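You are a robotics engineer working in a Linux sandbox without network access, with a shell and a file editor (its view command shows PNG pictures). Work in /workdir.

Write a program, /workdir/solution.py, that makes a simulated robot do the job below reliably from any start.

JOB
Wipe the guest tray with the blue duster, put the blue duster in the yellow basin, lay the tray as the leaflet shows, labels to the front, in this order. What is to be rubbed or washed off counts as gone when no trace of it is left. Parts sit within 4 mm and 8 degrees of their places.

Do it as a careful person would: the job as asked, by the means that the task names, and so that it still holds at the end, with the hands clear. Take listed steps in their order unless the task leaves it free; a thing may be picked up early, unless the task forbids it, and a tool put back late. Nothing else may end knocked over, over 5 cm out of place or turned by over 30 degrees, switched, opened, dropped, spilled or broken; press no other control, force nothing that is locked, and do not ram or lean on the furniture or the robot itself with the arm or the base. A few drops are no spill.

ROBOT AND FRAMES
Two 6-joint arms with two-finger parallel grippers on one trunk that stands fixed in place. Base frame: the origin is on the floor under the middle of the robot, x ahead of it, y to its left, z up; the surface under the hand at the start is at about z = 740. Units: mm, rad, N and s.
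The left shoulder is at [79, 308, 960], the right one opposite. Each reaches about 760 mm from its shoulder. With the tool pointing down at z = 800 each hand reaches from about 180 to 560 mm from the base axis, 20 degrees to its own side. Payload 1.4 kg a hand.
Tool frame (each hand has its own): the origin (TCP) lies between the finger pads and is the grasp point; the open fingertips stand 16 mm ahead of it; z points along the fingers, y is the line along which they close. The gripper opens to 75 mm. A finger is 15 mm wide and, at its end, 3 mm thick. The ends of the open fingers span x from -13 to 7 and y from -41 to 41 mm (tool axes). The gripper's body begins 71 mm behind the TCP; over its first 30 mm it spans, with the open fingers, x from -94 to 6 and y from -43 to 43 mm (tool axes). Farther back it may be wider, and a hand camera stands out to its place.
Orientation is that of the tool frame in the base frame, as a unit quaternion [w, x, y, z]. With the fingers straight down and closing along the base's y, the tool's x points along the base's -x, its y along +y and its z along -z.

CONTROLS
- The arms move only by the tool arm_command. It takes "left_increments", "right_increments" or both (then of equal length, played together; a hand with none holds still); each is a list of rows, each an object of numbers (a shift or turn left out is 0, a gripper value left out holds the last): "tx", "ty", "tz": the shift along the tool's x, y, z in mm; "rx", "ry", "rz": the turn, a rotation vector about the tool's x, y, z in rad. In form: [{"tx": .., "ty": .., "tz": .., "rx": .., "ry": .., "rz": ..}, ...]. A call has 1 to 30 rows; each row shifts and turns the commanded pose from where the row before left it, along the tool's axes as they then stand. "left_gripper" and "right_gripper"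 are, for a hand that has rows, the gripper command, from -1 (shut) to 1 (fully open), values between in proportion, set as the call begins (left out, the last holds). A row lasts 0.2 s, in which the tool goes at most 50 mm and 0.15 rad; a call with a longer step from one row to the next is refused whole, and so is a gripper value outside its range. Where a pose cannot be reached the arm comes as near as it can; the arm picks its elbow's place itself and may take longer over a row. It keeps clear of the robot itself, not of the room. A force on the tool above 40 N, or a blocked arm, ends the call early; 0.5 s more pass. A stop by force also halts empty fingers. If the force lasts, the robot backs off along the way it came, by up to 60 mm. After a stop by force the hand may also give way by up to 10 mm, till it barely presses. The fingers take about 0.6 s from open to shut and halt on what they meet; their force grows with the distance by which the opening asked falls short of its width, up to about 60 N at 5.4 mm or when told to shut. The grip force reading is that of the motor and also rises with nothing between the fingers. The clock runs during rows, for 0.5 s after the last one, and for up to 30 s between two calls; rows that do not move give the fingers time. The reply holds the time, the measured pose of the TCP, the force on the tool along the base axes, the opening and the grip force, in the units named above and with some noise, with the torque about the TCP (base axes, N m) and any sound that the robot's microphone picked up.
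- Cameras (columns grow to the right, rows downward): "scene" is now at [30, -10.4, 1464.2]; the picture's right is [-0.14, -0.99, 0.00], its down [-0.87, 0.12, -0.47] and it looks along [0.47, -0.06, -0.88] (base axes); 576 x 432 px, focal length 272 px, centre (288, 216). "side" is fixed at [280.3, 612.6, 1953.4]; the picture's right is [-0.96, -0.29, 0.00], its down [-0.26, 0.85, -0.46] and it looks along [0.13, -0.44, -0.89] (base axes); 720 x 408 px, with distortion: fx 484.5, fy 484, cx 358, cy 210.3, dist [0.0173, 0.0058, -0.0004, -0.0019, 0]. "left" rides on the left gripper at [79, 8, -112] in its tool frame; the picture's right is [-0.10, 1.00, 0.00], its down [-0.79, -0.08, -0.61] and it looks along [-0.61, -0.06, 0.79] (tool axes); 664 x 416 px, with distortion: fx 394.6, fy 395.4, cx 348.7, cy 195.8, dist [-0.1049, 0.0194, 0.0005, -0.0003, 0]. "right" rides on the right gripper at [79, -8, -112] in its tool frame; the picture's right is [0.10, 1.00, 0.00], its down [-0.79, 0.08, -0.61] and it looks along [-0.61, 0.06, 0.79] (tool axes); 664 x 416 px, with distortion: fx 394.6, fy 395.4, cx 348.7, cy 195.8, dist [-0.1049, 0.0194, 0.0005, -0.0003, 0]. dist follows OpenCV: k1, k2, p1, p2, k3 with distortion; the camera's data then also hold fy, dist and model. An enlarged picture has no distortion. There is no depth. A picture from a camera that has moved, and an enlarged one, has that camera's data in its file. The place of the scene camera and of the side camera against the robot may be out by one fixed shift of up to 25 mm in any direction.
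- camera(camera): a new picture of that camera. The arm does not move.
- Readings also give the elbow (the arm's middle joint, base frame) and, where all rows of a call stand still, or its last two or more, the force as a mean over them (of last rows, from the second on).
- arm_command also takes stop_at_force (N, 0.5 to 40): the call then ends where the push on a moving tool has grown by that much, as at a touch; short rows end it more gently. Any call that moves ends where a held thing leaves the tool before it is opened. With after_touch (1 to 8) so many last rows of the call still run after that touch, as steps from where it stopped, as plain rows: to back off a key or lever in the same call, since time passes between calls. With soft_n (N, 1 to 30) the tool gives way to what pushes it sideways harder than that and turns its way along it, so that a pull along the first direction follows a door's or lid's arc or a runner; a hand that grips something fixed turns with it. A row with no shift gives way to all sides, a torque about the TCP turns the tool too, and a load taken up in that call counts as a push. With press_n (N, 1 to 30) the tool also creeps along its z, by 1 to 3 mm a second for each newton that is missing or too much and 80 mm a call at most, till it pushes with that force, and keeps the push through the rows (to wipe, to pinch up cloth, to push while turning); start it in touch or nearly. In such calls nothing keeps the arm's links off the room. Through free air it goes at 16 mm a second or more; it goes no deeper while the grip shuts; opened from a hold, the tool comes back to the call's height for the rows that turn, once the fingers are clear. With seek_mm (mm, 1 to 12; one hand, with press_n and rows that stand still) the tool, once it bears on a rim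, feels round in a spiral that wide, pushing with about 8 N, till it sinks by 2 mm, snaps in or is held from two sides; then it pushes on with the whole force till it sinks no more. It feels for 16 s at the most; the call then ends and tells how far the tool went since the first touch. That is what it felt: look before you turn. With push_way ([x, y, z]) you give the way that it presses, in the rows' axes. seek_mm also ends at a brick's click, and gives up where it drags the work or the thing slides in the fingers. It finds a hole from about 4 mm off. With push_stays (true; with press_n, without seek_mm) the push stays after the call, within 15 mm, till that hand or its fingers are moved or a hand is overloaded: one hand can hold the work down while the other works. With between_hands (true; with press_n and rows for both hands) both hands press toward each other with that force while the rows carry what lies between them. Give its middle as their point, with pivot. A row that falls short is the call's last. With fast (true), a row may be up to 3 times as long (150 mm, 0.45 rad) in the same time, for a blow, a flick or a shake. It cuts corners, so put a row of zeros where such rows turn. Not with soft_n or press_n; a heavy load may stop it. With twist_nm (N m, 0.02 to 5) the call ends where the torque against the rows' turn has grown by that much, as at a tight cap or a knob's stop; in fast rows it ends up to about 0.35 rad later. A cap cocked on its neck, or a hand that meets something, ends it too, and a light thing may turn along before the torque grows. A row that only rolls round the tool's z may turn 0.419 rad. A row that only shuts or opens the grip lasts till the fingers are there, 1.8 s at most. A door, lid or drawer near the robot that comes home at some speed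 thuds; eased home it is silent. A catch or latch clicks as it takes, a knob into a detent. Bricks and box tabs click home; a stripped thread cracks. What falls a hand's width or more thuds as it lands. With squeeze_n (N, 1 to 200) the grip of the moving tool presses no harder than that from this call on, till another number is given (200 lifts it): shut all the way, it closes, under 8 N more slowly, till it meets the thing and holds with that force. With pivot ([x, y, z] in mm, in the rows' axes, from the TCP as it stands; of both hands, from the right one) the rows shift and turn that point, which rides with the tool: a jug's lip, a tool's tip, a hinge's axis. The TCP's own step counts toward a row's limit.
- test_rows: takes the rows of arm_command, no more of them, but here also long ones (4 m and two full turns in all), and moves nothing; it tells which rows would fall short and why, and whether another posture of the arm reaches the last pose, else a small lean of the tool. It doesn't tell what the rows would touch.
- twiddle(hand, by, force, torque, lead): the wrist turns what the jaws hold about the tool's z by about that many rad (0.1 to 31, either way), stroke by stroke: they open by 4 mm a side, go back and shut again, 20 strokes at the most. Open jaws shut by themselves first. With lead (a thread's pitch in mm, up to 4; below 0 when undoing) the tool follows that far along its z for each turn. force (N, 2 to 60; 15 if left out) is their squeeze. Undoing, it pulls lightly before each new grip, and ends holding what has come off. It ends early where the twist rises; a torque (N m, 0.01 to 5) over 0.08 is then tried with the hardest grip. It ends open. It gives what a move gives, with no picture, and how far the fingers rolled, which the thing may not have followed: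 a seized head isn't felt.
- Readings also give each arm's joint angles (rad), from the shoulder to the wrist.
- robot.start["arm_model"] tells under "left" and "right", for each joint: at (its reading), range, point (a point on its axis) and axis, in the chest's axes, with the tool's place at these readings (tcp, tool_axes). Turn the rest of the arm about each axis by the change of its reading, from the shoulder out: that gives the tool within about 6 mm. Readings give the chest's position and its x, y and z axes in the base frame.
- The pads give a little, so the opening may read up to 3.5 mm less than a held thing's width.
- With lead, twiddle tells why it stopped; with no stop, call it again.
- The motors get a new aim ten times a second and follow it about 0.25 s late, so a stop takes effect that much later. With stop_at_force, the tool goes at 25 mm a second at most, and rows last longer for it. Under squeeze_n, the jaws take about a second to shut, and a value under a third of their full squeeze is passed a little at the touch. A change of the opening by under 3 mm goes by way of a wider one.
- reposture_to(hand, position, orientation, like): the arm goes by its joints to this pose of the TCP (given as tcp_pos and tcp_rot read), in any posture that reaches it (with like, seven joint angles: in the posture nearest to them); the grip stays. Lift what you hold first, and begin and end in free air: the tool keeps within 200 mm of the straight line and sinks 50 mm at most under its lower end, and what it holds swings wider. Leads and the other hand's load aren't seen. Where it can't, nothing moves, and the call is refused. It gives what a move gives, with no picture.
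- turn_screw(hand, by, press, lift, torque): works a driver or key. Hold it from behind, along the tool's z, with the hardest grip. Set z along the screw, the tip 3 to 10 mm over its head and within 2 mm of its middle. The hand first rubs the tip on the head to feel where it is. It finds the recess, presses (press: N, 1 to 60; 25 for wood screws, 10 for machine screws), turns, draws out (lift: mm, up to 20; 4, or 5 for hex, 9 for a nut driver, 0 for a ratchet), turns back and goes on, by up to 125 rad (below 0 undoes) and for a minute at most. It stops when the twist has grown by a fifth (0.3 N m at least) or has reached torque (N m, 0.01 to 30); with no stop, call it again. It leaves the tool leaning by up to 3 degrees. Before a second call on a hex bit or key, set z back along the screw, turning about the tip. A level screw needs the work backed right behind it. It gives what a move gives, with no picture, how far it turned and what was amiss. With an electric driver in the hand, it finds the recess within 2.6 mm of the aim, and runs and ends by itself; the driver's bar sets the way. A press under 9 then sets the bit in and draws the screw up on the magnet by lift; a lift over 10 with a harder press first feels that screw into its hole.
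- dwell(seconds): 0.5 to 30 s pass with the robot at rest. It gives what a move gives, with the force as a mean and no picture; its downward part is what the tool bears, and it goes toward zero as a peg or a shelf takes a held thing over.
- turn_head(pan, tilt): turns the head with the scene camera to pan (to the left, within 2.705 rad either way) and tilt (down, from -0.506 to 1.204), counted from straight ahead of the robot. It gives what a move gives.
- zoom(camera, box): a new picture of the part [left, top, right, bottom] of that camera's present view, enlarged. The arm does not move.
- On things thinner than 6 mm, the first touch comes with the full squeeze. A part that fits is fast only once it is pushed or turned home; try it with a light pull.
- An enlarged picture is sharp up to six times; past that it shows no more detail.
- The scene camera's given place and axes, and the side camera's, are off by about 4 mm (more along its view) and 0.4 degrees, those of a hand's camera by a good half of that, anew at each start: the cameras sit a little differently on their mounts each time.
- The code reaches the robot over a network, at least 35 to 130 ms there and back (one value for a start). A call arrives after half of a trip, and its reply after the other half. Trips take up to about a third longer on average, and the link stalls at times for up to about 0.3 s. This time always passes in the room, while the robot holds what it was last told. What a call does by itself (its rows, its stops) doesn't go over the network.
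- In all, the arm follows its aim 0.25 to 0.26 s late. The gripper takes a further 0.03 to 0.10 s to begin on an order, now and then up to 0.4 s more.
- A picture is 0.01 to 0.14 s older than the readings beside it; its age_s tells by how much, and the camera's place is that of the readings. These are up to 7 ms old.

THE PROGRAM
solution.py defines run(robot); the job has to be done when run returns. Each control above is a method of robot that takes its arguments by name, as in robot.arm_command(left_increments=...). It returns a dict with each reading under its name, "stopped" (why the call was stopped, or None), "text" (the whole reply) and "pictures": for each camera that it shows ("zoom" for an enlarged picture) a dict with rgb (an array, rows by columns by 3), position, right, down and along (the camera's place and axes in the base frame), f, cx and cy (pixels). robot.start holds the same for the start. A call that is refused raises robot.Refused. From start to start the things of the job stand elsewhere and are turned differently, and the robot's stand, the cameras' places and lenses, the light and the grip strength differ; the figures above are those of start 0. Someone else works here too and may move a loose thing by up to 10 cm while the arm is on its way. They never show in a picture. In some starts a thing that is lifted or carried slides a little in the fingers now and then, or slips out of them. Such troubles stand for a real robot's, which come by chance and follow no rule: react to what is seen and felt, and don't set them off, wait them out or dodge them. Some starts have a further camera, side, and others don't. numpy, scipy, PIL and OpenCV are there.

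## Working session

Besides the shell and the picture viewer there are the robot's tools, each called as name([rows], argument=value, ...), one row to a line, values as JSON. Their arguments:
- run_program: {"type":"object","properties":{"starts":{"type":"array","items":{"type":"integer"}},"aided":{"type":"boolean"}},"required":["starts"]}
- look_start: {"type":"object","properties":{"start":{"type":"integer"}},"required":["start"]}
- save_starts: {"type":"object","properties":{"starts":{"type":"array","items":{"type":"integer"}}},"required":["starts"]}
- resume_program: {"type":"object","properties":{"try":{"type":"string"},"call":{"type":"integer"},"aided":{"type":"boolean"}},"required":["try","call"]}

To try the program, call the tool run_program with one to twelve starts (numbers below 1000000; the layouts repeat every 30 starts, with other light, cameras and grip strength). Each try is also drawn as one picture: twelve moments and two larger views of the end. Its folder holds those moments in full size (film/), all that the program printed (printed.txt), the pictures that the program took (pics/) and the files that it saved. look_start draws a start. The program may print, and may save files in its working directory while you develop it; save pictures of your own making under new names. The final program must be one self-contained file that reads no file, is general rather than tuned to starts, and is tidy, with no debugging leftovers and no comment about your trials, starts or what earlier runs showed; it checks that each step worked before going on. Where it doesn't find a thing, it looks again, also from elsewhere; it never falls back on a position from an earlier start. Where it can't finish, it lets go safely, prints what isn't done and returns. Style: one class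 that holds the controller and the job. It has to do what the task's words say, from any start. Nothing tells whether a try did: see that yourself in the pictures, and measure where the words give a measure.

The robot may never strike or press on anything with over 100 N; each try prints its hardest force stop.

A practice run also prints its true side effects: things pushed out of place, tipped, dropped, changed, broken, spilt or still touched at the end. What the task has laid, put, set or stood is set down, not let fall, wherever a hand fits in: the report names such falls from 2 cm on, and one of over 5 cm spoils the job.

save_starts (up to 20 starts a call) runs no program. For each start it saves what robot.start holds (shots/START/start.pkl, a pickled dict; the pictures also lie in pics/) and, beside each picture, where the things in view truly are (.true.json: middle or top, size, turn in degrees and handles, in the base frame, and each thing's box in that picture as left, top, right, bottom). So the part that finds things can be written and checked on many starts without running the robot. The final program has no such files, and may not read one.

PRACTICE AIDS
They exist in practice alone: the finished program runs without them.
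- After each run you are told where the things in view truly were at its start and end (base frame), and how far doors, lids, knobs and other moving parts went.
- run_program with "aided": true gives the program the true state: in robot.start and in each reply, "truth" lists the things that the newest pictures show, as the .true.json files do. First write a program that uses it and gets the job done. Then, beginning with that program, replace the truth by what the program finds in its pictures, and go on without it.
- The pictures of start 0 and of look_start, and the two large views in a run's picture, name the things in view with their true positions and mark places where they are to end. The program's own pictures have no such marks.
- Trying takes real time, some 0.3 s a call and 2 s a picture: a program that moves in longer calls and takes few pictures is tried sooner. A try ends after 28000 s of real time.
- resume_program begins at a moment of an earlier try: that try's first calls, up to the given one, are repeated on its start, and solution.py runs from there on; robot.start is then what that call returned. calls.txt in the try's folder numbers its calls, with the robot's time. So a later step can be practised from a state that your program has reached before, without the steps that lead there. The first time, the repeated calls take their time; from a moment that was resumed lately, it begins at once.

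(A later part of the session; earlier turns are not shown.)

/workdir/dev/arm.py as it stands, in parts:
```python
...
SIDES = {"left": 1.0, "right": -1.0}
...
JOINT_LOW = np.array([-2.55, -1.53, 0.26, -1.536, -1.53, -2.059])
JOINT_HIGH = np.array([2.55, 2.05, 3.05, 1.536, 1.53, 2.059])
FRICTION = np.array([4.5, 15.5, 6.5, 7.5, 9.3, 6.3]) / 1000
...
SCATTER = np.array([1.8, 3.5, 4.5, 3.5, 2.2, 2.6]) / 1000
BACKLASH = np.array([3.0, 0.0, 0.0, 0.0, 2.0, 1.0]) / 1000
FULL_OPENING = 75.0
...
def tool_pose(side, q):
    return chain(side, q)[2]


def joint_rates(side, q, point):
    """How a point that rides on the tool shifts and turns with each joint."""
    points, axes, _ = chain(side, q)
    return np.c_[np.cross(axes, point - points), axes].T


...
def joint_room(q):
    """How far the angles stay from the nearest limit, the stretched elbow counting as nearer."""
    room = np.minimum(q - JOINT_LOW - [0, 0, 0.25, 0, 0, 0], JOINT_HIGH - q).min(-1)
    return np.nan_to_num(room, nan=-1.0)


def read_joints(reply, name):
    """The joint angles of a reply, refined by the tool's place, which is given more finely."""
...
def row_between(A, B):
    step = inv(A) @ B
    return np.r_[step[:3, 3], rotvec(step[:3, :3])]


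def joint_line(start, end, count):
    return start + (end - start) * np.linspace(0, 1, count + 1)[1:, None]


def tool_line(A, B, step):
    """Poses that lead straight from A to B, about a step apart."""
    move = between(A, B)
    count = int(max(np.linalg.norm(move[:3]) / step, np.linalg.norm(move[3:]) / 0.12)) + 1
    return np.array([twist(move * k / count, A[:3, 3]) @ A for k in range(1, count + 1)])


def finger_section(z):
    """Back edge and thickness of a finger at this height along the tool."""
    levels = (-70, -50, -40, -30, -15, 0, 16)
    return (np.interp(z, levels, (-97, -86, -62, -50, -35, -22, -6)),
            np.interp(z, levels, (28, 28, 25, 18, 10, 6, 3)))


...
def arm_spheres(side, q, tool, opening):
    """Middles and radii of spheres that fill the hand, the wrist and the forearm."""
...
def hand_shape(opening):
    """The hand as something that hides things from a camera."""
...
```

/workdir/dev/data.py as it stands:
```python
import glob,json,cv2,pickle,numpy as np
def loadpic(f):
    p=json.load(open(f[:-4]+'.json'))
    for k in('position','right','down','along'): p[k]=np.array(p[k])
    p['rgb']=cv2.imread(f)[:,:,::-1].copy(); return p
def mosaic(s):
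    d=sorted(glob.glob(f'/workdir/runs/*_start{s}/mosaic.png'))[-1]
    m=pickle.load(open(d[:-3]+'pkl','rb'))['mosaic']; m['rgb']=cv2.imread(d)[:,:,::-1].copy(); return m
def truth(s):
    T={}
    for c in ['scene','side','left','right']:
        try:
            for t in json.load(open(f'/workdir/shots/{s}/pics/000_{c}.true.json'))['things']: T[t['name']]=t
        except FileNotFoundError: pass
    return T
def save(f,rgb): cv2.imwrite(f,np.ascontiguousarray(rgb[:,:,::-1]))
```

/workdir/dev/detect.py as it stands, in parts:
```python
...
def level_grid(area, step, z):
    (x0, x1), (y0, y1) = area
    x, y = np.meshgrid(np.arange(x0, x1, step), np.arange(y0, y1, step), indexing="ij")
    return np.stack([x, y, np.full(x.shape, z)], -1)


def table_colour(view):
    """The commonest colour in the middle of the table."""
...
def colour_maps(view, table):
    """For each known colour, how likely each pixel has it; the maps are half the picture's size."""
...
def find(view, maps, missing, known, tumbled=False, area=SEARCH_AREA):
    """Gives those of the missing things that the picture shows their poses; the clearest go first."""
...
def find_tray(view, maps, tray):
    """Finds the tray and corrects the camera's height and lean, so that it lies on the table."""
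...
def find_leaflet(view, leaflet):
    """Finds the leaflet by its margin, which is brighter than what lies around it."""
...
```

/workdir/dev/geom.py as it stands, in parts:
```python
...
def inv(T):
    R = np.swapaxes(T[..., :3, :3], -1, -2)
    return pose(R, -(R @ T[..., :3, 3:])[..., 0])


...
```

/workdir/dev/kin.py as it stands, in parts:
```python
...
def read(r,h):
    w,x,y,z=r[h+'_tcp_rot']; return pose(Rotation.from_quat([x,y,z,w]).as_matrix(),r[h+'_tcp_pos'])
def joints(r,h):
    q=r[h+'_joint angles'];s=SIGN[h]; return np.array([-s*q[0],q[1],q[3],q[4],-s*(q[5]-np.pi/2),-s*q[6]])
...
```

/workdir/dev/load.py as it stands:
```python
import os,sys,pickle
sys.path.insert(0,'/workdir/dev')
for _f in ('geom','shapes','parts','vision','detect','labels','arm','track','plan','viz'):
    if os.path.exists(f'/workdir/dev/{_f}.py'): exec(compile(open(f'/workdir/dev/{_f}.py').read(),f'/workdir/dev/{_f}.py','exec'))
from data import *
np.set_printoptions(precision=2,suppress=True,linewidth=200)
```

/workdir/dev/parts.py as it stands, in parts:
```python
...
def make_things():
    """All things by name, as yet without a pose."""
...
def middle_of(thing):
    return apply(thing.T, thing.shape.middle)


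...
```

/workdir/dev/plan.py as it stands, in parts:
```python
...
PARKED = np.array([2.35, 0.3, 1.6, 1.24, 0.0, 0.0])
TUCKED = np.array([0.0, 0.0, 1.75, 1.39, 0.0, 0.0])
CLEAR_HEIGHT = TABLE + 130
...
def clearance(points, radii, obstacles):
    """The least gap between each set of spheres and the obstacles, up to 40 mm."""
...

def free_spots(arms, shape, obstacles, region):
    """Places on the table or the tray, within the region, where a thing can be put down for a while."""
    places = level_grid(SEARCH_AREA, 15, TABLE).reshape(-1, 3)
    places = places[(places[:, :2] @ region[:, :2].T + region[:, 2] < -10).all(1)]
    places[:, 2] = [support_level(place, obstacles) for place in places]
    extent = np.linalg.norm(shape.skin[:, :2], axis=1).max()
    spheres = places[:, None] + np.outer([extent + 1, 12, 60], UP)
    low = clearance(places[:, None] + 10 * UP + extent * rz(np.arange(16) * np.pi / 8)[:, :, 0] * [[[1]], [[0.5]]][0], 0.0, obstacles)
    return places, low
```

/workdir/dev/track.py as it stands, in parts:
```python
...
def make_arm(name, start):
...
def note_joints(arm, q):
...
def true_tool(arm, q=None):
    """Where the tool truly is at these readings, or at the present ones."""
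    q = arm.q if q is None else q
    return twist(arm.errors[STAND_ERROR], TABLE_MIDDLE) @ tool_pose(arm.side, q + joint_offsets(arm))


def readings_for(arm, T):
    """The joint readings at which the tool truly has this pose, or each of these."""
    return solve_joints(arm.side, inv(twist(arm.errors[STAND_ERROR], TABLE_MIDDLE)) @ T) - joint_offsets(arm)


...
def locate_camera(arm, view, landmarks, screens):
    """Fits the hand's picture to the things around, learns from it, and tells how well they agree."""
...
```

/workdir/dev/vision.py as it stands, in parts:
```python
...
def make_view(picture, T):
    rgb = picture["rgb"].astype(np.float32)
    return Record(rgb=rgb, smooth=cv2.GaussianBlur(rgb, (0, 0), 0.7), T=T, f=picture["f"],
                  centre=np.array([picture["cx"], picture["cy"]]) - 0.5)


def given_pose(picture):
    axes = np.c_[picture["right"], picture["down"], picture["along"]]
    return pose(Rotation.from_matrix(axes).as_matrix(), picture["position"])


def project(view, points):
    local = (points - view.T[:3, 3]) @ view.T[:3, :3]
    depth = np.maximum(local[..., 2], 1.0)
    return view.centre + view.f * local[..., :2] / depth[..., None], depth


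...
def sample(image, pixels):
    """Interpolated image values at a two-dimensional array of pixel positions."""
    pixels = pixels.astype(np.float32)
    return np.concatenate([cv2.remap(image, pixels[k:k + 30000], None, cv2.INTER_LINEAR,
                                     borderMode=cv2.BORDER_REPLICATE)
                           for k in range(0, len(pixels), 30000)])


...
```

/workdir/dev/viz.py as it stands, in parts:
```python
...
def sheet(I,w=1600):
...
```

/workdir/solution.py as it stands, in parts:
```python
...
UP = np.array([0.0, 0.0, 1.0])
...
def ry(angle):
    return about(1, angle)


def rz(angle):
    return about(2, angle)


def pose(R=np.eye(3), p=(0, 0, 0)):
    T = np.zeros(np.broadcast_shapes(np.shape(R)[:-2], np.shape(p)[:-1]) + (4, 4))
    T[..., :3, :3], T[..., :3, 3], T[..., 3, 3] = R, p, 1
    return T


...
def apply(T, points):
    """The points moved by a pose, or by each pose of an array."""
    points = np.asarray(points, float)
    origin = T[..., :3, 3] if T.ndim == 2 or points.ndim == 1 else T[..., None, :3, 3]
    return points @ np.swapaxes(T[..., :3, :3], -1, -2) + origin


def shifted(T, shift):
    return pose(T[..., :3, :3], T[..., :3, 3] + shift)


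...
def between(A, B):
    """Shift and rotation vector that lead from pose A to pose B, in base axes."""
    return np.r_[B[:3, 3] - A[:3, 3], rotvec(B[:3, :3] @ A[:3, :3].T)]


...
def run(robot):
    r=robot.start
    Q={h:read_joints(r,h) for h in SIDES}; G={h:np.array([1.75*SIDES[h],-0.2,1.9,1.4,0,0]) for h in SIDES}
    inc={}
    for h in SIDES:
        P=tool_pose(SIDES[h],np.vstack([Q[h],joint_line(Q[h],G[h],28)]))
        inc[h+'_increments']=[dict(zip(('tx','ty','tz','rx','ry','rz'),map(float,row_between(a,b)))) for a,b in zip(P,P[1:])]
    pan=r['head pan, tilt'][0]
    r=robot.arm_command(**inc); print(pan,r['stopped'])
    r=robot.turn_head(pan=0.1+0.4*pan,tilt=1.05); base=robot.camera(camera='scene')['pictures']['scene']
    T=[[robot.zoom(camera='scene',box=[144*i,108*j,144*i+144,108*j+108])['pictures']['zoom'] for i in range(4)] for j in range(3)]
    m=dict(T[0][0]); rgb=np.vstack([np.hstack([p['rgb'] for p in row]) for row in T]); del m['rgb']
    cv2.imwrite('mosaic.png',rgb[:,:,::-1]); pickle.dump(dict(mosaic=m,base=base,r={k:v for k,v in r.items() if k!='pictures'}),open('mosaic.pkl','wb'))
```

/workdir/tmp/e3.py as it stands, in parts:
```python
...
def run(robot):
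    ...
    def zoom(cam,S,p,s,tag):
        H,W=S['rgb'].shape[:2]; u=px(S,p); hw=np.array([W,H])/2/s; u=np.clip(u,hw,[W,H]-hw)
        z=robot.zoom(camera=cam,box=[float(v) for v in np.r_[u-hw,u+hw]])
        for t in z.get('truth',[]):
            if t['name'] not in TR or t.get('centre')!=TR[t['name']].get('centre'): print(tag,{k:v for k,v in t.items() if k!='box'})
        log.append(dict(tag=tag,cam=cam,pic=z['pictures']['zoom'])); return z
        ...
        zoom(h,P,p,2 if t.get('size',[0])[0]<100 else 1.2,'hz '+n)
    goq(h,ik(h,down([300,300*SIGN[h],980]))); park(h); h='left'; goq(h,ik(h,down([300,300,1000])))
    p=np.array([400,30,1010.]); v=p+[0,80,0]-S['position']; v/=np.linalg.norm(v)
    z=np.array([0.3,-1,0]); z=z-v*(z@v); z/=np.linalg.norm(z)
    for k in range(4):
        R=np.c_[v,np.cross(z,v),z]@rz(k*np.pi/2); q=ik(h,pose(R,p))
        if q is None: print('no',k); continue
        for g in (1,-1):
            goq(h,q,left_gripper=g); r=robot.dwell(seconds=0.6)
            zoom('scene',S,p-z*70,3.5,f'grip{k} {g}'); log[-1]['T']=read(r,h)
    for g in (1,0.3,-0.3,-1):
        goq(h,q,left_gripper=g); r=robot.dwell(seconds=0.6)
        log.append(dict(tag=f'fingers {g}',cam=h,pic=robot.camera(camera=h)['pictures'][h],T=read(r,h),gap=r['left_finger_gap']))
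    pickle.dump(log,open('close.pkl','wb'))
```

View /workdir/tmp/a.png

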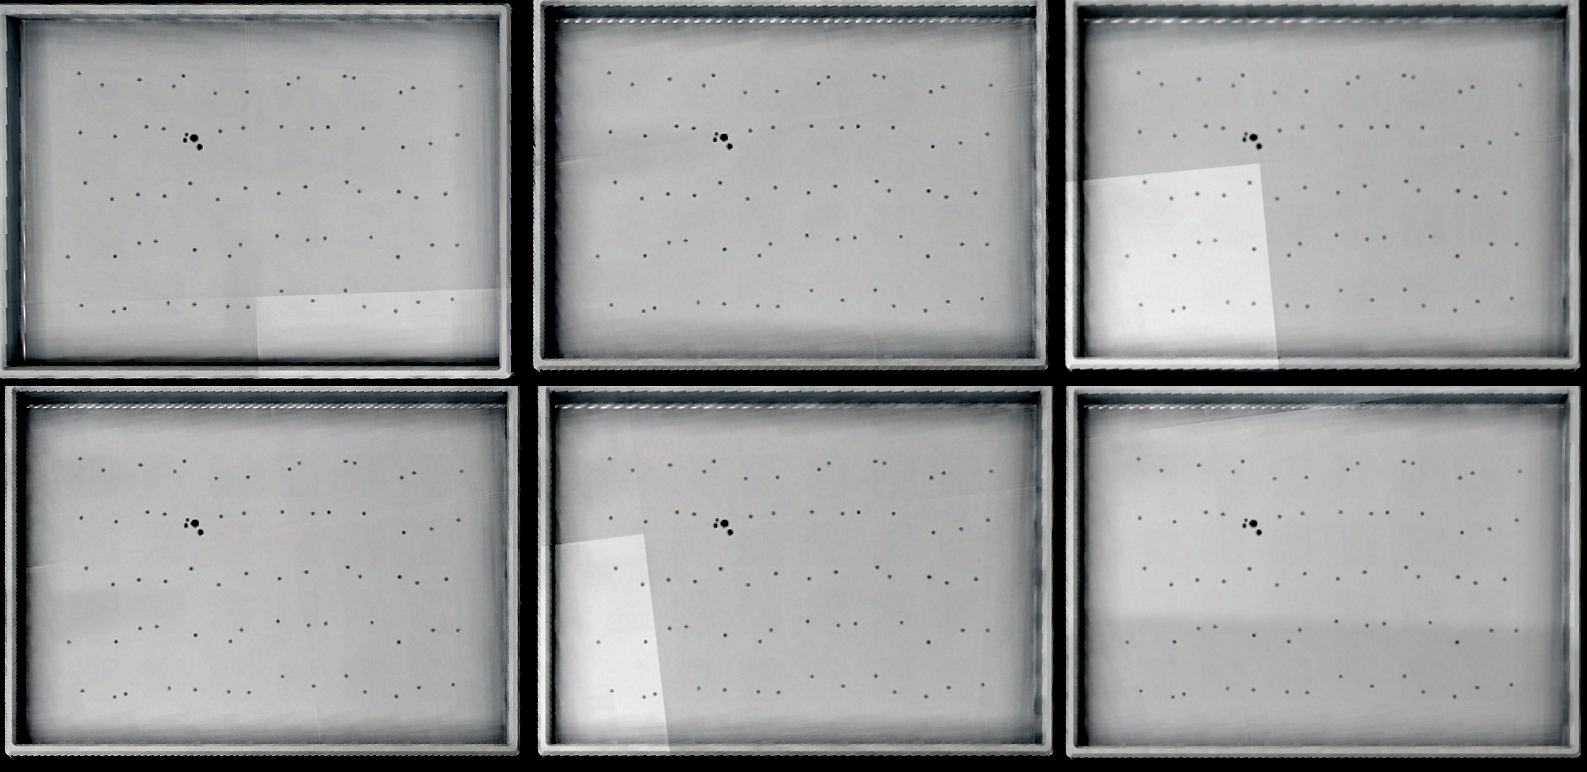

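```bash
cd /workdir; python3 - <<'E'
import re
s=open('dev/plan.py').read()
s=s[:s.index('def free_spots')]
s=s.replace('''TUCKED = np.array([0.0, 0.0, 1.75, 1.39, 0.0, 0.0])''','''TUCKED = np.array([1.9, -0.1, 1.8, 1.44, 0.0, 0.0])''')
s+='''def moving_spheres(arm, q):
    """The spheres of an arm at these readings, with what it holds."""
    tool = true_tool(arm, q)
    points, radii = arm_spheres(arm.side, q, tool, arm.gap)
    if arm.held is None:
        return points, radii
    skin = apply(arm.grip, arm.held.shape.skin[::2, :3])
    return np.concatenate([points, apply(tool, skin)], -2), np.r_[radii, np.ones(len(skin))]


def underside(arm, q):
    points, radii = moving_spheres(arm, q)
    return (points[..., 2] - radii).min(-1)


def reachable_part(arm, tools):
    """The readings for a run of poses, as far as the arm can follow it."""
    path = readings_for(arm, tools)
    return path[np.cumsum(joint_room(path) < 0.005) == 0]


def raised(arm, path, floor):
    """The path with the arm lifted at the shoulder wherever it would dip below the floor."""
    path = path.copy()
    for _ in range(3):
        lever = np.linalg.norm(true_tool(arm, path)[:, :2, 3] - [60, 300 * arm.side], axis=1)
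        path[:, 1] -= np.maximum(floor - underside(arm, path), 0) / np.maximum(lever, 200)
    return path


def route(arm, goal, obstacles):
    """A path of readings that passes over all low things and round the tall ones."""
    start = arm.q
    floor = min(CLEAR_HEIGHT, underside(arm, goal))
    ends = clearance(*moving_spheres(arm, np.array([start, goal])), obstacles).min()
    first, last = (np.r_[q[0], TUCKED[1:5], q[5]] for q in (start, goal))
    paths, gaps = [], []
    for stops in ([], [(start + last) / 2], [(first + goal) / 2], [first], [last], [first, last]):
        stops = [start] + stops + [goal]
        path = np.vstack([joint_line(a, b, int(np.abs(b - a).max() / 0.05) + 1) for a, b in zip(stops, stops[1:])])
        paths.append(raised(arm, path, floor))
        gaps.append(clearance(*moving_spheres(arm, paths[-1]), obstacles).min())
        if gaps[-1] > min(25, ends - 2):
            break
    return paths[np.argmax(gaps)]


def paced(side, path, speed):
    """The path, after its first point, in steps of one row each that start and end gently."""
    tools = tool_pose(side, path)
    turns = Rotation.from_matrix(tools[1:, :3, :3] @ np.swapaxes(tools[:-1, :3, :3], 1, 2)).magnitude()
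    lengths = np.max([np.linalg.norm(np.diff(tools[:, :3, 3], axis=0), axis=1), 330 * turns,
                      330 * np.abs(np.diff(path, axis=0)).max(1)], axis=0)
    gone = np.r_[0, np.cumsum(lengths + 1e-6)]
    count = int(gone[-1] / (0.2 * speed) + 1.8)
    steps = np.minimum(np.minimum(np.arange(count), np.arange(count)[::-1]) + 1, 2)
    marks = gone[-1] * np.cumsum(steps) / steps.sum()
    return np.array([np.interp(marks, gone, column) for column in path.T]).T


def aims_for(arm, path):
    """What to command so that the soft joints follow a path: each that moves is led by its friction."""
    anchor, way, aims = arm.q, np.zeros(6), []
    for q in path:
        moves = np.abs(q - anchor) > 0.0015
        way, anchor = np.where(moves, np.sign(q - anchor), way), np.where(moves, q, anchor)
        aims.append(anchor + arm.sag + way * (FRICTION + BACKLASH) + np.abs(way) * arm.play)
    return np.array(aims), way
'''
open('dev/plan.py','w').write(s)
E
cat > dev/ctl.py <<'E'


# ---------------------------------------------------------------- the controller

ROW_KEYS = ("tx", "ty", "tz", "rx", "ry", "rz")


class GuestTray:
    """Controls the two arms and the cameras, and does the job with them."""

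    def __init__(self, robot):
        self.robot = robot
        self.arms = [make_arm(name, robot.start) for name in SIDES]
        self.things = make_things()
        self.tray, self.basin = self.things["tray"], self.things["basin"]
        self.head = None

    def standing(self, *without):
        """The things whose places are known and that no hand holds."""
        without = [id(thing) for thing in (*without, *(arm.held for arm in self.arms))]
        return [thing for thing in self.things.values() if thing.T is not None and id(thing) not in without]

    # ------------------------------------------------------------ moving

    def note(self, reply):
        for arm in self.arms:
            note_joints(arm, read_joints(reply, arm.name))
            arm.gap = reply[arm.name + "_finger_gap"]
        return reply

    def send(self, arm, poses, opening=None, **options):
        """Commands a run of poses, one row each, and tells whether the arm was let finish it."""
        rows = []
        for T in poses:
            for step in tool_line(arm.command, T, 48.0, 0.145):
                rows.append(dict(zip(ROW_KEYS, row_between(arm.command, step).tolist())))
                arm.command = step
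        if opening is not None:
            arm.opening = float(np.clip(opening, 0, FULL_OPENING))
            options[arm.name + "_gripper"] = 2 * arm.opening / FULL_OPENING - 1
        for first in range(0, len(rows), 30):
            options[arm.name + "_increments"] = rows[first:first + 30]
            reply = self.note(self.robot.arm_command(**options))
            if reply["stopped"] or "press_n" in options:
                arm.in_step = False
            if reply["stopped"]:
                arm.command = tool_pose(arm.side, arm.q + arm.sag)
                return False
        return True

    def get_in_step(self, arm):
        """Makes the commanded pose known again, after the robot has changed it by itself."""
        T = tool_pose(arm.side, arm.q + arm.sag)
        x, y, z, w = Rotation.from_matrix(T[:3, :3]).as_quat().tolist()
        self.note(self.robot.reposture_to(hand=arm.name, position=T[:3, 3].tolist(), orientation=[w, x, y, z]))
        arm.command, arm.in_step = T, True

    def follow(self, arm, path, speed=170.0, free=True, **options):
        """Moves along a path of readings. In free air, what the arm ends off its aim is learnt."""
        aims, way = aims_for(arm, paced(arm.side, np.vstack([arm.q, path]), speed))
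        finished = self.send(arm, tool_pose(arm.side, aims), **options)
        if finished and free and arm.in_step:
            arm.sag += 0.3 * np.abs(way) * np.clip(aims[-1] - way * FRICTION - arm.sag - arm.q, -0.012, 0.012)
        return finished

    def line(self, arm, T, speed=90.0, **options):
        """Moves the tool straight towards a pose, as far as the arm reaches."""
        path = reachable_part(arm, tool_line(true_tool(arm), T, 8.0, 0.05))
        return len(path) > 0 and self.follow(arm, path, speed, **options)

    def rise(self, arm):
        """Lifts the hand and its load straight up, above all things on the table."""
        height = CLEAR_HEIGHT - underside(arm, arm.q)
        if height > 8:
            self.line(arm, shifted(true_tool(arm), height * UP), 130.0)
        if not arm.in_step:
            self.get_in_step(arm)

    def travel(self, arm, goal, **options):
        """Takes the arm, over all things, to these readings; the other arm makes way first."""
        for other in self.arms:
            if other is not arm:
                self.park(other)
        self.rise(arm)
        if arm.parked:
            self.follow(arm, np.array([TUCKED, TUCKED - [0.6, 0, 0, 0, 0, 0]]) * [arm.side, 1, 1, 1, 1, 1], 200.0)
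            arm.parked = False
        return self.follow(arm, route(arm, goal, self.standing() + [PLATE]), **options)

    def park(self, arm):
        """Swings the arm out of the head's view, drawn in while it passes the side."""
        if not arm.parked:
            self.rise(arm)
            stops = np.array([TUCKED - [0.6, 0, 0, 0, 0, 0], TUCKED, PARKED]) * [arm.side, 1, 1, 1, 1, 1]
            self.follow(arm, np.vstack([route(arm, stops[0], self.standing() + [PLATE]), stops[1:]]), 200.0)
            arm.parked = True

    def settle(self, arm, goal, point, tolerance, tries=4):
        """Brings a point of the tool, and its turn, within tolerance by moving the fewest joints."""
        for attempt in range(tries + 1):
            tool = true_tool(arm)
            at = apply(tool, point)
            miss = np.r_[apply(goal, point) - at, between(tool, goal)[3:]] / tolerance
            if np.linalg.norm(miss) < 1 or attempt == tries:
                return np.linalg.norm(miss) < 1
            step = least_joints(joint_rates(arm.side, arm.q, at) / np.array(tolerance)[:, None], miss)
            self.follow(arm, np.clip(arm.q + step, JOINT_LOW, JOINT_HIGH)[None], 60.0)

    # ------------------------------------------------------------ seeing

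    def overview(self, points=None):
        """An enlarged picture from the head, put together from tiles, of these points or the table."""
        size, tile = np.array(self.head.rgb.shape[1::-1]), np.array([144, 108])
        low, high = np.array([0, 45]), np.array([size[0], 369])
        if points is not None:
            pixels = np.clip(project(self.head, points)[0], 0, size)
            low, high = pixels.min(0), pixels.max(0)
        counts = np.maximum(np.ceil((high - low) / tile), 1).astype(int)
        corner = np.clip((low + high - counts * tile) // 2, 0, size - counts * tile).astype(int)
        tiles = [[self.robot.zoom(camera="scene", box=np.r_[corner + tile * (i, j), corner + tile * (i + 1, j + 1)].tolist())
                  ["pictures"]["zoom"] for i in range(counts[0])] for j in range(counts[1])]
        rgb = np.vstack([np.hstack([picture["rgb"] for picture in row]) for row in tiles])
        return make_view({**tiles[0][0], "rgb": rgb}, self.head.T)

    def look(self, arm, *unsure):
        """A picture from the hand, placed by the things in it, apart from those given as unsure."""
        rows, columns = self.robot.start["pictures"][arm.name]["rgb"].shape[:2]
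        view = make_view(self.robot.zoom(camera=arm.name, box=[0, 0, columns, rows])["pictures"]["zoom"], None)
        view.screens = self.standing() + [PLATE, Record(T=true_tool(arm), shape=hand_shape(arm.gap))]
        if arm.held is not None:
            view.screens.append(Record(T=true_tool(arm) @ arm.grip, shape=arm.held.shape))
        view.agreement = locate_camera(arm, view, self.standing(*unsure), view.screens)
        return view

    def first_survey(self):
        for arm in self.arms:
            self.park(arm)
        self.robot.turn_head(pan=0.1 + 0.4 * self.robot.start["head pan, tilt"][0], tilt=1.05)
        picture = self.robot.camera(camera="scene")["pictures"]["scene"]
        self.head = make_view(picture, given_pose(picture))
        view = self.overview()
        maps = colour_maps(view, table_colour(view))
        find_tray(view, maps, self.tray)
        self.head.T = view.T
        find_leaflet(view, self.things["leaflet"])
        find(view, maps, [self.basin], self.standing())
        find(view, maps, [self.things[row[0]] for row in LAYOUT], self.standing())
        return view
E
python3 - <<'E'
s=open('/workdir/dev/arm.py').read()
s=s.replace('''def tool_line(A, B, step):
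    """Poses that lead straight from A to B, about a step apart."""
    move = between(A, B)
    count = int(max(np.linalg.norm(move[:3]) / step, np.linalg.norm(move[3:]) / 0.12)) + 1
''','''def tool_line(A, B, step, turn):
    """Poses that lead straight from A to B, at most a step and a turn apart."""
    move = between(A, B)
    count = int(max(np.linalg.norm(move[:3]) / step, np.linalg.norm(move[3:]) / turn)) + 1
''')
s=s.replace('''def finger_section(z):''','''def least_joints(rates, miss):
    """The joint steps that best make up for a miss, given that each joint that moves adds scatter."""
    best, lowest_cost = np.zeros(6), np.inf
    for code in range(1, 64):
        used = (code >> np.arange(6)) % 2 == 1
        step = np.zeros(6)
        step[used] = np.linalg.lstsq(rates[:, used], miss, rcond=None)[0]
        cost = ((rates @ step - miss) ** 2).sum() + ((rates * SCATTER)[:, used] ** 2).sum()
        if cost < lowest_cost and np.abs(step[used]).min() > 0.0016:
            best, lowest_cost = step, cost
    return best


def finger_section(z):''')
open('/workdir/dev/arm.py','w').write(s)
E
cat > dev/debug.py <<'E'


# ---- development only
import pickle as _pickle
np.set_printoptions(precision=1, suppress=True, linewidth=200)
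_count = [0]


def keep(view, name, things=None, **extra):
    _count[0] += 1
    f = f"v{_count[0]:03d}_{name}".replace(" ", "_")
    cv2.imwrite(f + ".jpg", view.rgb[:, :, ::-1].astype(np.uint8), [cv2.IMWRITE_JPEG_QUALITY, 96])
    _pickle.dump(dict(T=view.T, f=view.f, centre=view.centre,
                      things={n: t.T for n, t in (things or {}).items()}, **extra), open(f + ".pkl", "wb"))
    return f
E
cat > build.sh <<'E'
#!/bin/bash
# usage: build.sh [extra files...]  -> solution.py
cd /workdir/dev; F=""
for f in geom shapes parts vision detect labels cloth arm track plan ctl ctl_wipe ctl_lay ctl_job; do [ -f $f.py ] && F="$F $f.py"; done
cat $F > ../solution.py; cd ..; for f in "$@"; do cat $f >> solution.py; done; python3 -m py_compile solution.py && wc -l solution.py; rm -rf __pycache__
E
chmod +x build.sh
cat > tmp/e7.py <<'E'
def run(robot):
    g=GuestTray(robot); v=g.first_survey(); keep(v,'survey',g.things)
    print('missing',[t.name for t in g.things.values() if t.T is None])
    arm=g.arms[1]; B=g.basin.T[:3,3]; Tr=g.tray.T
    def down(p,tilt=0.,spin=0.):
        az=np.arctan2(p[1]-300*arm.side,p[0]-60)
        return pose(rz(az)@ry(np.pi-tilt)@rz(spin),p)
    def lk(n):
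        v=g.look(arm); a=v.agreement; print(n,keep(v,n,g.things),'sup %.2f'%a.support,a.count,a.step[:3],a.step[3:]*1000,'sag',arm.sag*1000); return v
    def st(n):
        r=g.note(robot.dwell(seconds=0.5)); print(n,'t',r['clock'],'tcp',true_tool(arm)[:3,3],'gap',arm.gap,'F',r['right_force'],r.get('right_mean force'),r['right_grasp_force'])
    for p,t,s in ((apply(Tr,[60,-60,200]),0,0.9),(apply(Tr,[100,-60,180]),0.3,-0.5),(B+[0,0,200],0,-1.2),(B+[0,0,150],0,0)):
        g.travel(arm,readings_for(arm,down(p,t,s))); lk('cal')
    P=down(B+[0,0,50]); g.line(arm,P,opening=OPEN); lk('near'); st('near')
    g.line(arm,down(B+[0,0,24])); st('low')
    g.send(arm,[arm.command]*6,press_n=6); st('pressed'); lk('pressed')
    g.send(arm,[arm.command]*8,opening=0,press_n=6); st('shut'); lk('shut')
    arm.command=tool_pose(arm.side,arm.q+arm.sag)
    g.line(arm,down(B+[0,0,200])); g.get_in_step(arm); st('lifted'); keep(g.overview(B+np.array([[0,0,0],[0,0,200]])),'lifted'); lk('lifted')
    a,b=apply(Tr,[120,-55,0]),apply(Tr,[-20,-55,0])
    g.travel(arm,readings_for(arm,down(a+[0,0,200],0.1))); lk('over')
    g.line(arm,down(a+[0,0,32],0.1)); st('low'); lk('low')
    g.send(arm,[arm.command]*6,press_n=6); st('pressed'); keep(g.overview(a[None]),'ontray')
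    C=arm.command; g.send(arm,[shifted(C,(b-a)*k/12) for k in range(1,13)],press_n=6); st('stroke'); keep(g.overview(b[None]),'stroke'); lk('stroke')
    c=apply(Tr,[0,60,0])-apply(Tr,[0,0,0]); C=arm.command
    g.send(arm,[shifted(C,c*k/5) for k in range(1,6)]+[shifted(C,c+(a-b)*k/12) for k in range(1,13)],press_n=12); st('stroke2'); keep(g.overview(a[None]),'stroke2'); lk('stroke2')
    arm.command=tool_pose(arm.side,arm.q+arm.sag)
    g.line(arm,shifted(true_tool(arm),180*UP)); g.get_in_step(arm); st('up'); lk('up')
    g.travel(arm,readings_for(arm,down(B+[0,0,200]))); keep(g.overview(apply(Tr,TRAY.skin[:,:3])),'tray',g.things)
    g.line(arm,down(B+[0,0,35])); g.send(arm,[arm.command]*3,opening=75); g.park(arm); keep(g.overview(),'end',g.things)
OPEN=55
E
./build.sh dev/debug.py tmp/e7.py
```

```text
1420 solution.py
```

run_program(starts=[9])

```text
start 9: the program ran to its end; ended at 94 s after 81 calls; force stops 0; side effects: none; picture: runs/015_start9/film.png
truly, at the start (base frame, mm): blue duster middle [297.0, -347.0, 750.0]; guest tray middle [327.0, -4.0, 750.0], turned -88.0 degrees; basin top [297.0, -347.0, 744.0], turned -87.0 degrees; teak bottle stand middle [243.0, 292.0, 752.0], turned -86.0 degrees; shampoo miniature middle [289.0, 560.0, 787.0], turned 168.0 degrees; conditioner miniature middle [456.0, 463.0, 787.0], turned 14.0 degrees; shower gel miniature middle [316.0, 369.0, 787.0], turned 179.0 degrees; body lotion miniature middle [384.0, 246.0, 787.0], turned -171.0 degrees; teak carton rack middle [457.0, 297.0, 755.0], turned 90.0 degrees; dental kit carton middle [654.0, 407.0, 790.0], turned 52.0 degrees; vanity kit carton middle [538.0, 386.0, 777.0], turned 74.0 degrees; shower cap carton middle [371.0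, 427.0, 777.0], turned -174.0 degrees; grey soap dish middle [655.0, 307.0, 749.0], turned -138.0 degrees; wrapped guest soap middle [540.0, 222.0, 751.0], turned 129.0 degrees; teak coaster middle [558.0, 23.0, 748.0], turned 104.0 degrees; tooth glass middle [555.0, -125.0, 783.0], turned 73.0 degrees
truly, at the end (base frame, mm): blue duster middle [294.0, -349.0, 752.0]; guest tray middle [327.0, -4.0, 750.0], turned -88.0 degrees; basin top [297.0, -347.0, 744.0], turned -87.0 degrees; teak bottle stand middle [243.0, 292.0, 752.0], turned -86.0 degrees; shampoo miniature middle [289.0, 560.0, 787.0], turned 168.0 degrees; conditioner miniature middle [456.0, 463.0, 787.0], turned 14.0 degrees; shower gel miniature middle [316.0, 369.0, 787.0], turned 179.0 degrees; body lotion miniature middle [384.0, 246.0, 787.0], turned -171.0 degrees; teak carton rack middle [457.0, 297.0, 755.0], turned 90.0 degrees; dental kit carton middle [654.0, 407.0, 790.0], turned 52.0 degrees; vanity kit carton middle [538.0, 386.0, 777.0], turned 74.0 degrees; shower cap carton middle [371.0, 427.0, 777.0], turned -174.0 degrees; grey soap dish middle [655.0, 307.0, 749.0], turned -138.0 degrees; wrapped guest soap middle [540.0, 222.0, 751.0], turned 129.0 degrees; teak coaster middle [558.0, 23.0, 748.0], turned 104.0 degrees; tooth glass middle [555.0, -125.0, 783.0], turned 73.0 degrees
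missing []
cal v002_cal sup 0.74 801 [-1.3 -5.1 -1.9] [-14.6  14.8 -53.2] sag [ 0.1  0.3 -3.  -0.9 -0.4 -0.8]
cal v003_cal sup 0.72 897 [-0.  -0.7 -0.5] [ 1.3 -2.2 -5. ] sag [ 1.5 -0.3 -0.9 -2.  -0.8  0.8]
cal v004_cal sup 0.76 575 [ 0.7 -1.4 -1.1] [-12.   10.1   2.7] sag [ 0.7 -3.9 -3.7  1.6  0.7 -0.2]
cal v005_cal sup 0.72 385 [ 2.  -0.6  0.2] [-5.8  1.3  0.7] sag [ 1.2 -5.2 -1.4 -0.1 -0.4  1.4]
near v006_near sup 0.69 219 [-0.2 -0.4 -0.4] [-4.   0.1  0.2] sag [ 1.2 -3.6 -1.4 -0.4 -0.4  2. ]
near t 38.8 tcp [ 300.1 -346.3  791.4] gap 55.0 F [0.1, 0.0, 0.7] [-0.04, 0.07, 0.62] 0.2
low t 41.0 tcp [ 300.6 -346.1  766.9] gap 55.0 F [0.1, -1.1, 4.6] [0.36, -0.4, 4.06] 0.0
pressed t 43.8 tcp [ 300.5 -346.1  766.2] gap 55.0 F [-0.1, -0.8, 7.4] [-0.1, -0.36, 7.09] 0.0
pressed v007_pressed sup 0.76 154 [ 1.1 -0.6 -0.3] [-1.3 -1.  -2.6] sag [ 1.5 -1.2 -0.  -3.7 -0.4  0.7]
shut t 48.2 tcp [ 299.2 -344.5  767.1] gap 10.8 F [-0.1, 0.5, 7.0] [-0.29, -0.2, 7.33] 48.8
shut v008_shut sup 0.75 191 [ 0.1 -0.7 -0.1] [-2.7  1.7 -1.4] sag [ 1.5 -1.2 -0.  -3.7 -0.4  0.7]
lifted t 53.5 tcp [ 298.3 -345.5  933.4] gap 10.7 F [0.1, 0.8, -0.3] [-0.18, 0.03, -0.21] 48.5
lifted v010_lifted sup 0.66 543 [-1.   0.2  0.4] [-0.2 -0.9  0.3] sag [ 1.5 -1.2 -0.  -3.7 -0.4  0.7]
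over v011_over sup 0.74 1202 [0.7 0.3 0. ] [2.6 0.8 3. ] sag [ 2.5 -3.  -0.6 -3.1  1.9 -2.9]
low t 61.0 tcp [ 277.  -123.8  773.4] gap 10.5 F [-0.1, 0.4, 0.1] [0.16, -0.03, 0.86] 48.0
low v012_low sup 0.79 251 [-0.8 -0.   0.8] [-0.1 -1.3  4.7] sag [ 1.3 -1.  -1.2 -2.5 -0.2 -6.5]
pressed t 64.0 tcp [ 278.6 -122.9  766.9] gap 10.5 F [0.0, 0.3, 6.7] [-0.22, -0.49, 6.48] 48.0
stroke t 68.1 tcp [273.5   7.8 767.7] gap 10.5 F [0.0, -2.6, 5.2] [-0.27, -2.52, 5.24] 48.0
stroke v015_stroke sup 0.82 253 [-0.3  1.6 -0.1] [ 5.1  6.7 -0.5] sag [ 1.3 -1.  -1.2 -2.5 -0.2 -6.5]
stroke2 t 73.3 tcp [362.4 -86.6 765.7] gap 10.5 F [0.3, 2.3, 14.7] [-0.07, 3.55, 14.64] 47.7
stroke2 v017_stroke2 sup 0.67 232 [ 0.  -3.6 -1.4] [-9.6 -5.2 -2.9] sag [ 1.3 -1.  -1.2 -2.5 -0.2 -6.5]
up t 78.6 tcp [353.7 -99.2 916.2] gap 10.5 F [0.5, 0.5, 0.0] [0.29, 0.3, -0.02] 48.3
up v018_up sup 0.74 765 [-1.   2.6  1.1] [ 6.2 -0.2  6.7] sag [ 1.3 -1.  -1.2 -2.5 -0.2 -6.5]
```

```bash
cd /workdir; cat > tmp/sh.py <<'E'
# usage: sh.py rundir scale pattern...  -> tmp/a.png
from load import *
d=sorted(glob.glob('/workdir/runs/'+sys.argv[1]+'*'))[-1]; sc=float(sys.argv[2]); I=[]
for p in sys.argv[3:]:
    for f in sorted(glob.glob(f'{d}/v*{p}*.jpg')):
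        im=cv2.imread(f)[:,:,::-1]; im=cv2.resize((255*(im/255)**0.75).astype('u1'),None,fx=sc,fy=sc,interpolation=cv2.INTER_AREA)
        cv2.putText(im,os.path.basename(f)[:-4],(4,14),0,0.5,(255,0,0),1,cv2.LINE_AA); I.append(im)
save('/workdir/tmp/a.png',sheet(I))
E
./py ../tmp/sh.py 015 0.58 007 008 009 010 012 013 014 015 016 017 018
```

```text
(no output)
```

View /workdir/tmp/a.png

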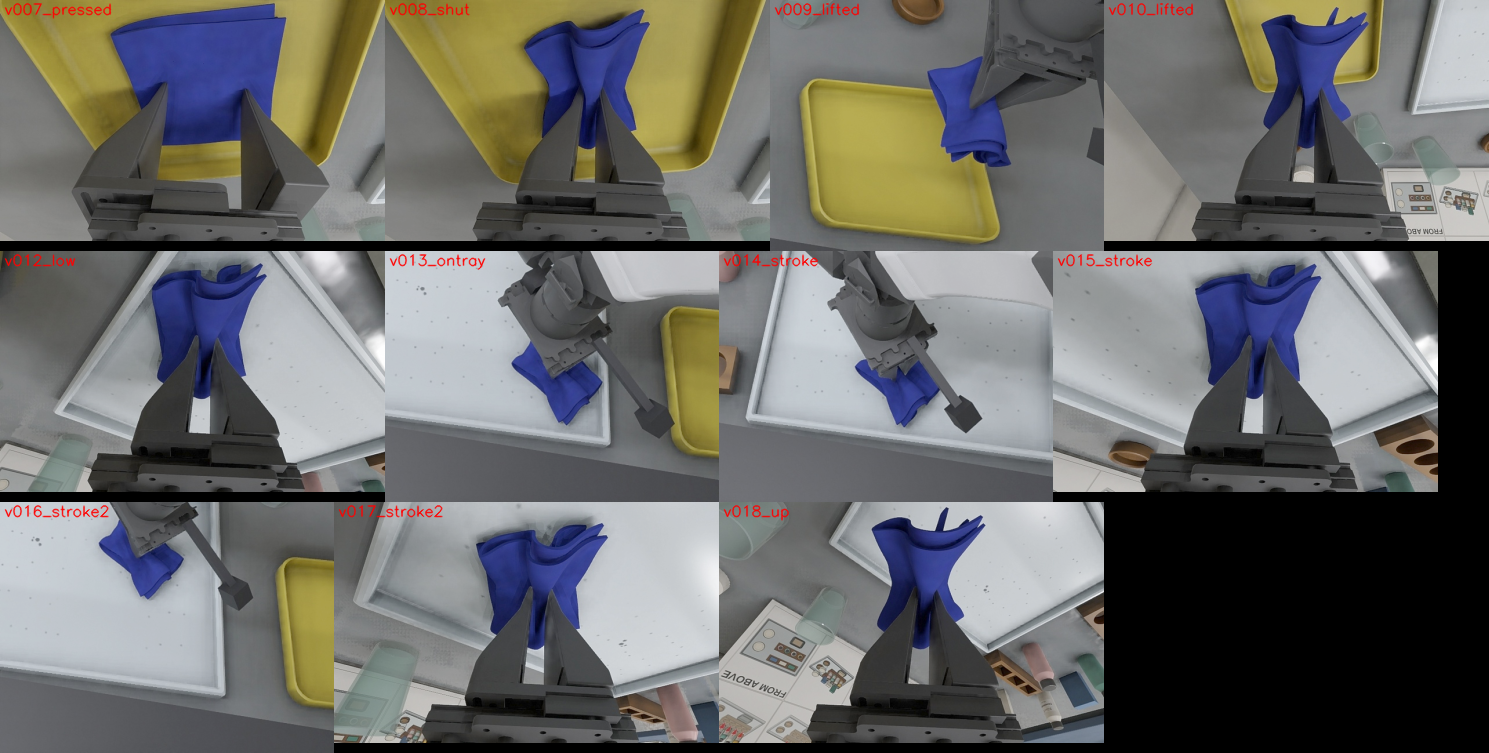

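```bash
cd /workdir; cat >> dev/data.py <<'E'
def loadv(run,pat):
    from load import make_view,make_things
    d=sorted(glob.glob('/workdir/runs/'+run+'*'))[-1]; f=sorted(glob.glob(f'{d}/v*{pat}*.jpg'))[0]
    m=pickle.load(open(f[:-3]+'pkl','rb')); c=m['centre']+0.5
    v=make_view(dict(rgb=cv2.imread(f)[:,:,::-1],f=m['f'],cx=c[0],cy=c[1]),m['T']); W=make_things()
    for n,T in m['things'].items():
        if n in W: W[n].T=T
    return v,W,m
E
cat > tmp/t.py <<'E'
from load import *
I=[]
for p in ('survey','019_tray'):
    v,W,m=loadv('015',p)
    t=W['tray'].T
    g=level_grid(((-135,135),(-185,185)),0.5,4)[:,:,[1,0,2]][::-1]
    px=project(v,apply(t,g.reshape(-1,3)).reshape(g.shape))[0]
    im=sample(v.rgb,px); m=np.median(im.reshape(-1,3),0)
    im=np.clip((im/m-0.6)*2*220,0,255).astype('u1')
    P=np.array([[120,-55],[-20,-55],[-20,5],[120,5]]); P=np.c_[(P[:,0]+185)*2,(135-P[:,1])*2]
    for q in P: cv2.drawMarker(im,tuple(int(x) for x in q),(255,0,0))
    I.append(im)
v,W,m=loadv('015','end'); u=project(v,middle_of(W['basin']))[0].astype(int); I.append(v.rgb[u[1]-130:u[1]+130,u[0]-150:u[0]+150].astype('u1'))
save('/workdir/tmp/a.png',sheet(I))
E
./py ../tmp/t.py; cat runs/015_start9/calls.txt | cut -c1-150 | sed -n '1,12p'
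```

```text
1 0.8 s reposture_to
2 5.6 s arm_command
3 6.3 s reposture_to
4 12.1 s arm_command
5 13.2 s turn_head
6 13.3 s camera
7 13.3 s zoom
8 13.4 s zoom
9 13.5 s zoom
10 13.6 s zoom
11 13.6 s zoom
12 13.7 s zoom
```

View /workdir/tmp/a.png

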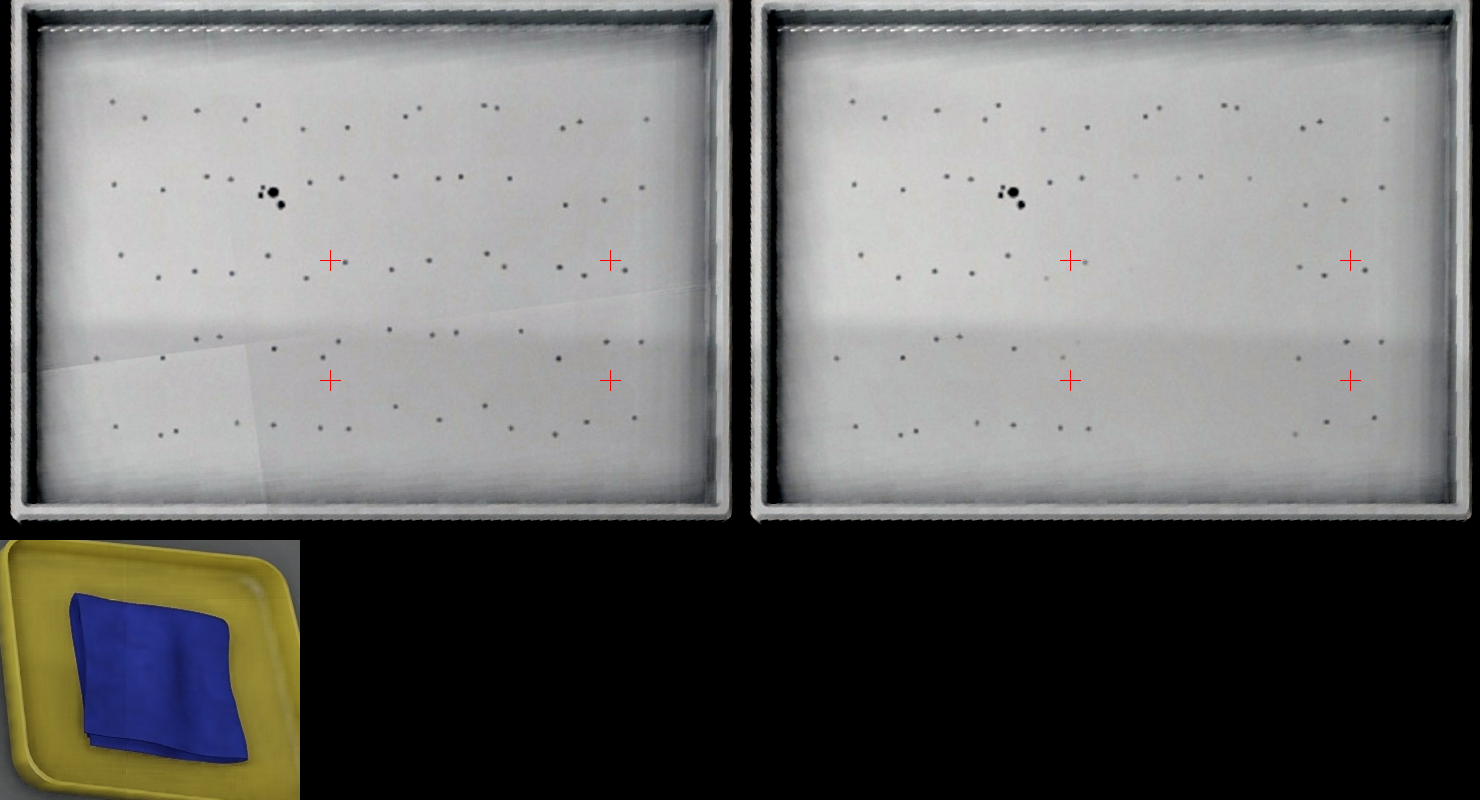

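```bash
cd /workdir
cat > tmp/e7.py <<'E'
def run(robot):
    g=GuestTray(robot); v=g.first_survey(); keep(v,'survey',g.things)
    arm=g.arms[1]; B=g.basin.T[:3,3]; Tr=g.tray.T
    def down(p,tilt=0.,spin=0.):
        az=np.arctan2(p[1]-300*arm.side,p[0]-60)
        return pose(rz(az)@ry(np.pi-tilt)@rz(spin),p)
    old=g.note
    def note(r):
        g.last=r; return old(r)
    g.note=note
    def st(n,text=False):
        r=g.last; print(n,'t',r['clock'],'tcp',apply(inv(Tr),true_tool(arm)[:3,3]),'gap',arm.gap,'F',r['right_force'],r['stopped'],r['text'][:300] if text else '')
    for p,t,s in ((apply(Tr,[60,-60,200]),0,0.9),(apply(Tr,[100,-60,180]),0.3,-0.5),(B+[0,0,150],0,0)):
        g.travel(arm,readings_for(arm,down(p,t,s))); g.look(arm)
    g.line(arm,down(B+[0,0,50]),opening=55); g.look(arm)
    g.line(arm,down(B+[0,0,20]),free=False); st('low')
    g.send(arm,[arm.command]*5,opening=0); st('shut')
    def at(x,y,z):
        p=apply(Tr,[x,y,z]); r=np.hypot(p[0]-60,p[1]+300)
        return down(p,np.clip((r-460)/230,0,0.9))
    def insp(n):
        g.travel(arm,readings_for(arm,down(B+[0,0,200]))); keep(g.overview(apply(Tr,TRAY.skin[:,:3]*0.85)),n,g.things)
    for rep,depth in enumerate((20,20,20,14)):
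        g.travel(arm,readings_for(arm,at(-32,37,180))); g.look(arm); g.line(arm,at(-32,37,depth),free=False); st('down')
        for k in range(2):
            a=np.linspace(0,2*np.pi,17)[1:]
            g.follow(arm,readings_for(arm,np.array([at(-50+18*np.cos(t),37+18*np.sin(t),depth) for t in a])),80.,free=False); st('circle')
        insp('rub%d'%rep)
    g.travel(arm,readings_for(arm,at(120,-60,180))); g.line(arm,at(120,-60,20),free=False); st('down')
    for x,y in ((40,-60),(-40,-60),(-125,-60),(-125,0),(-125,70),(-40,70),(40,70),(125,70),(125,0)):
        g.line(arm,at(x,y,20),100.,free=False); st('to %d %d'%(x,y))
    C=arm.command; c=apply(Tr,[0,-60,0])-Tr[:3,3]; d=apply(Tr,[-140,0,0])-Tr[:3,3]
    g.send(arm,[shifted(C,c*k/5) for k in range(1,6)]+[shifted(C,c+d*k/12) for k in range(1,13)],press_n=12); st('press',True)
    insp('lanes')
    g.line(arm,down(B+[0,0,35])); g.send(arm,[arm.command]*3,opening=75); g.park(arm)
E
./build.sh dev/debug.py tmp/e7.py
```

```text
1424 solution.py
```

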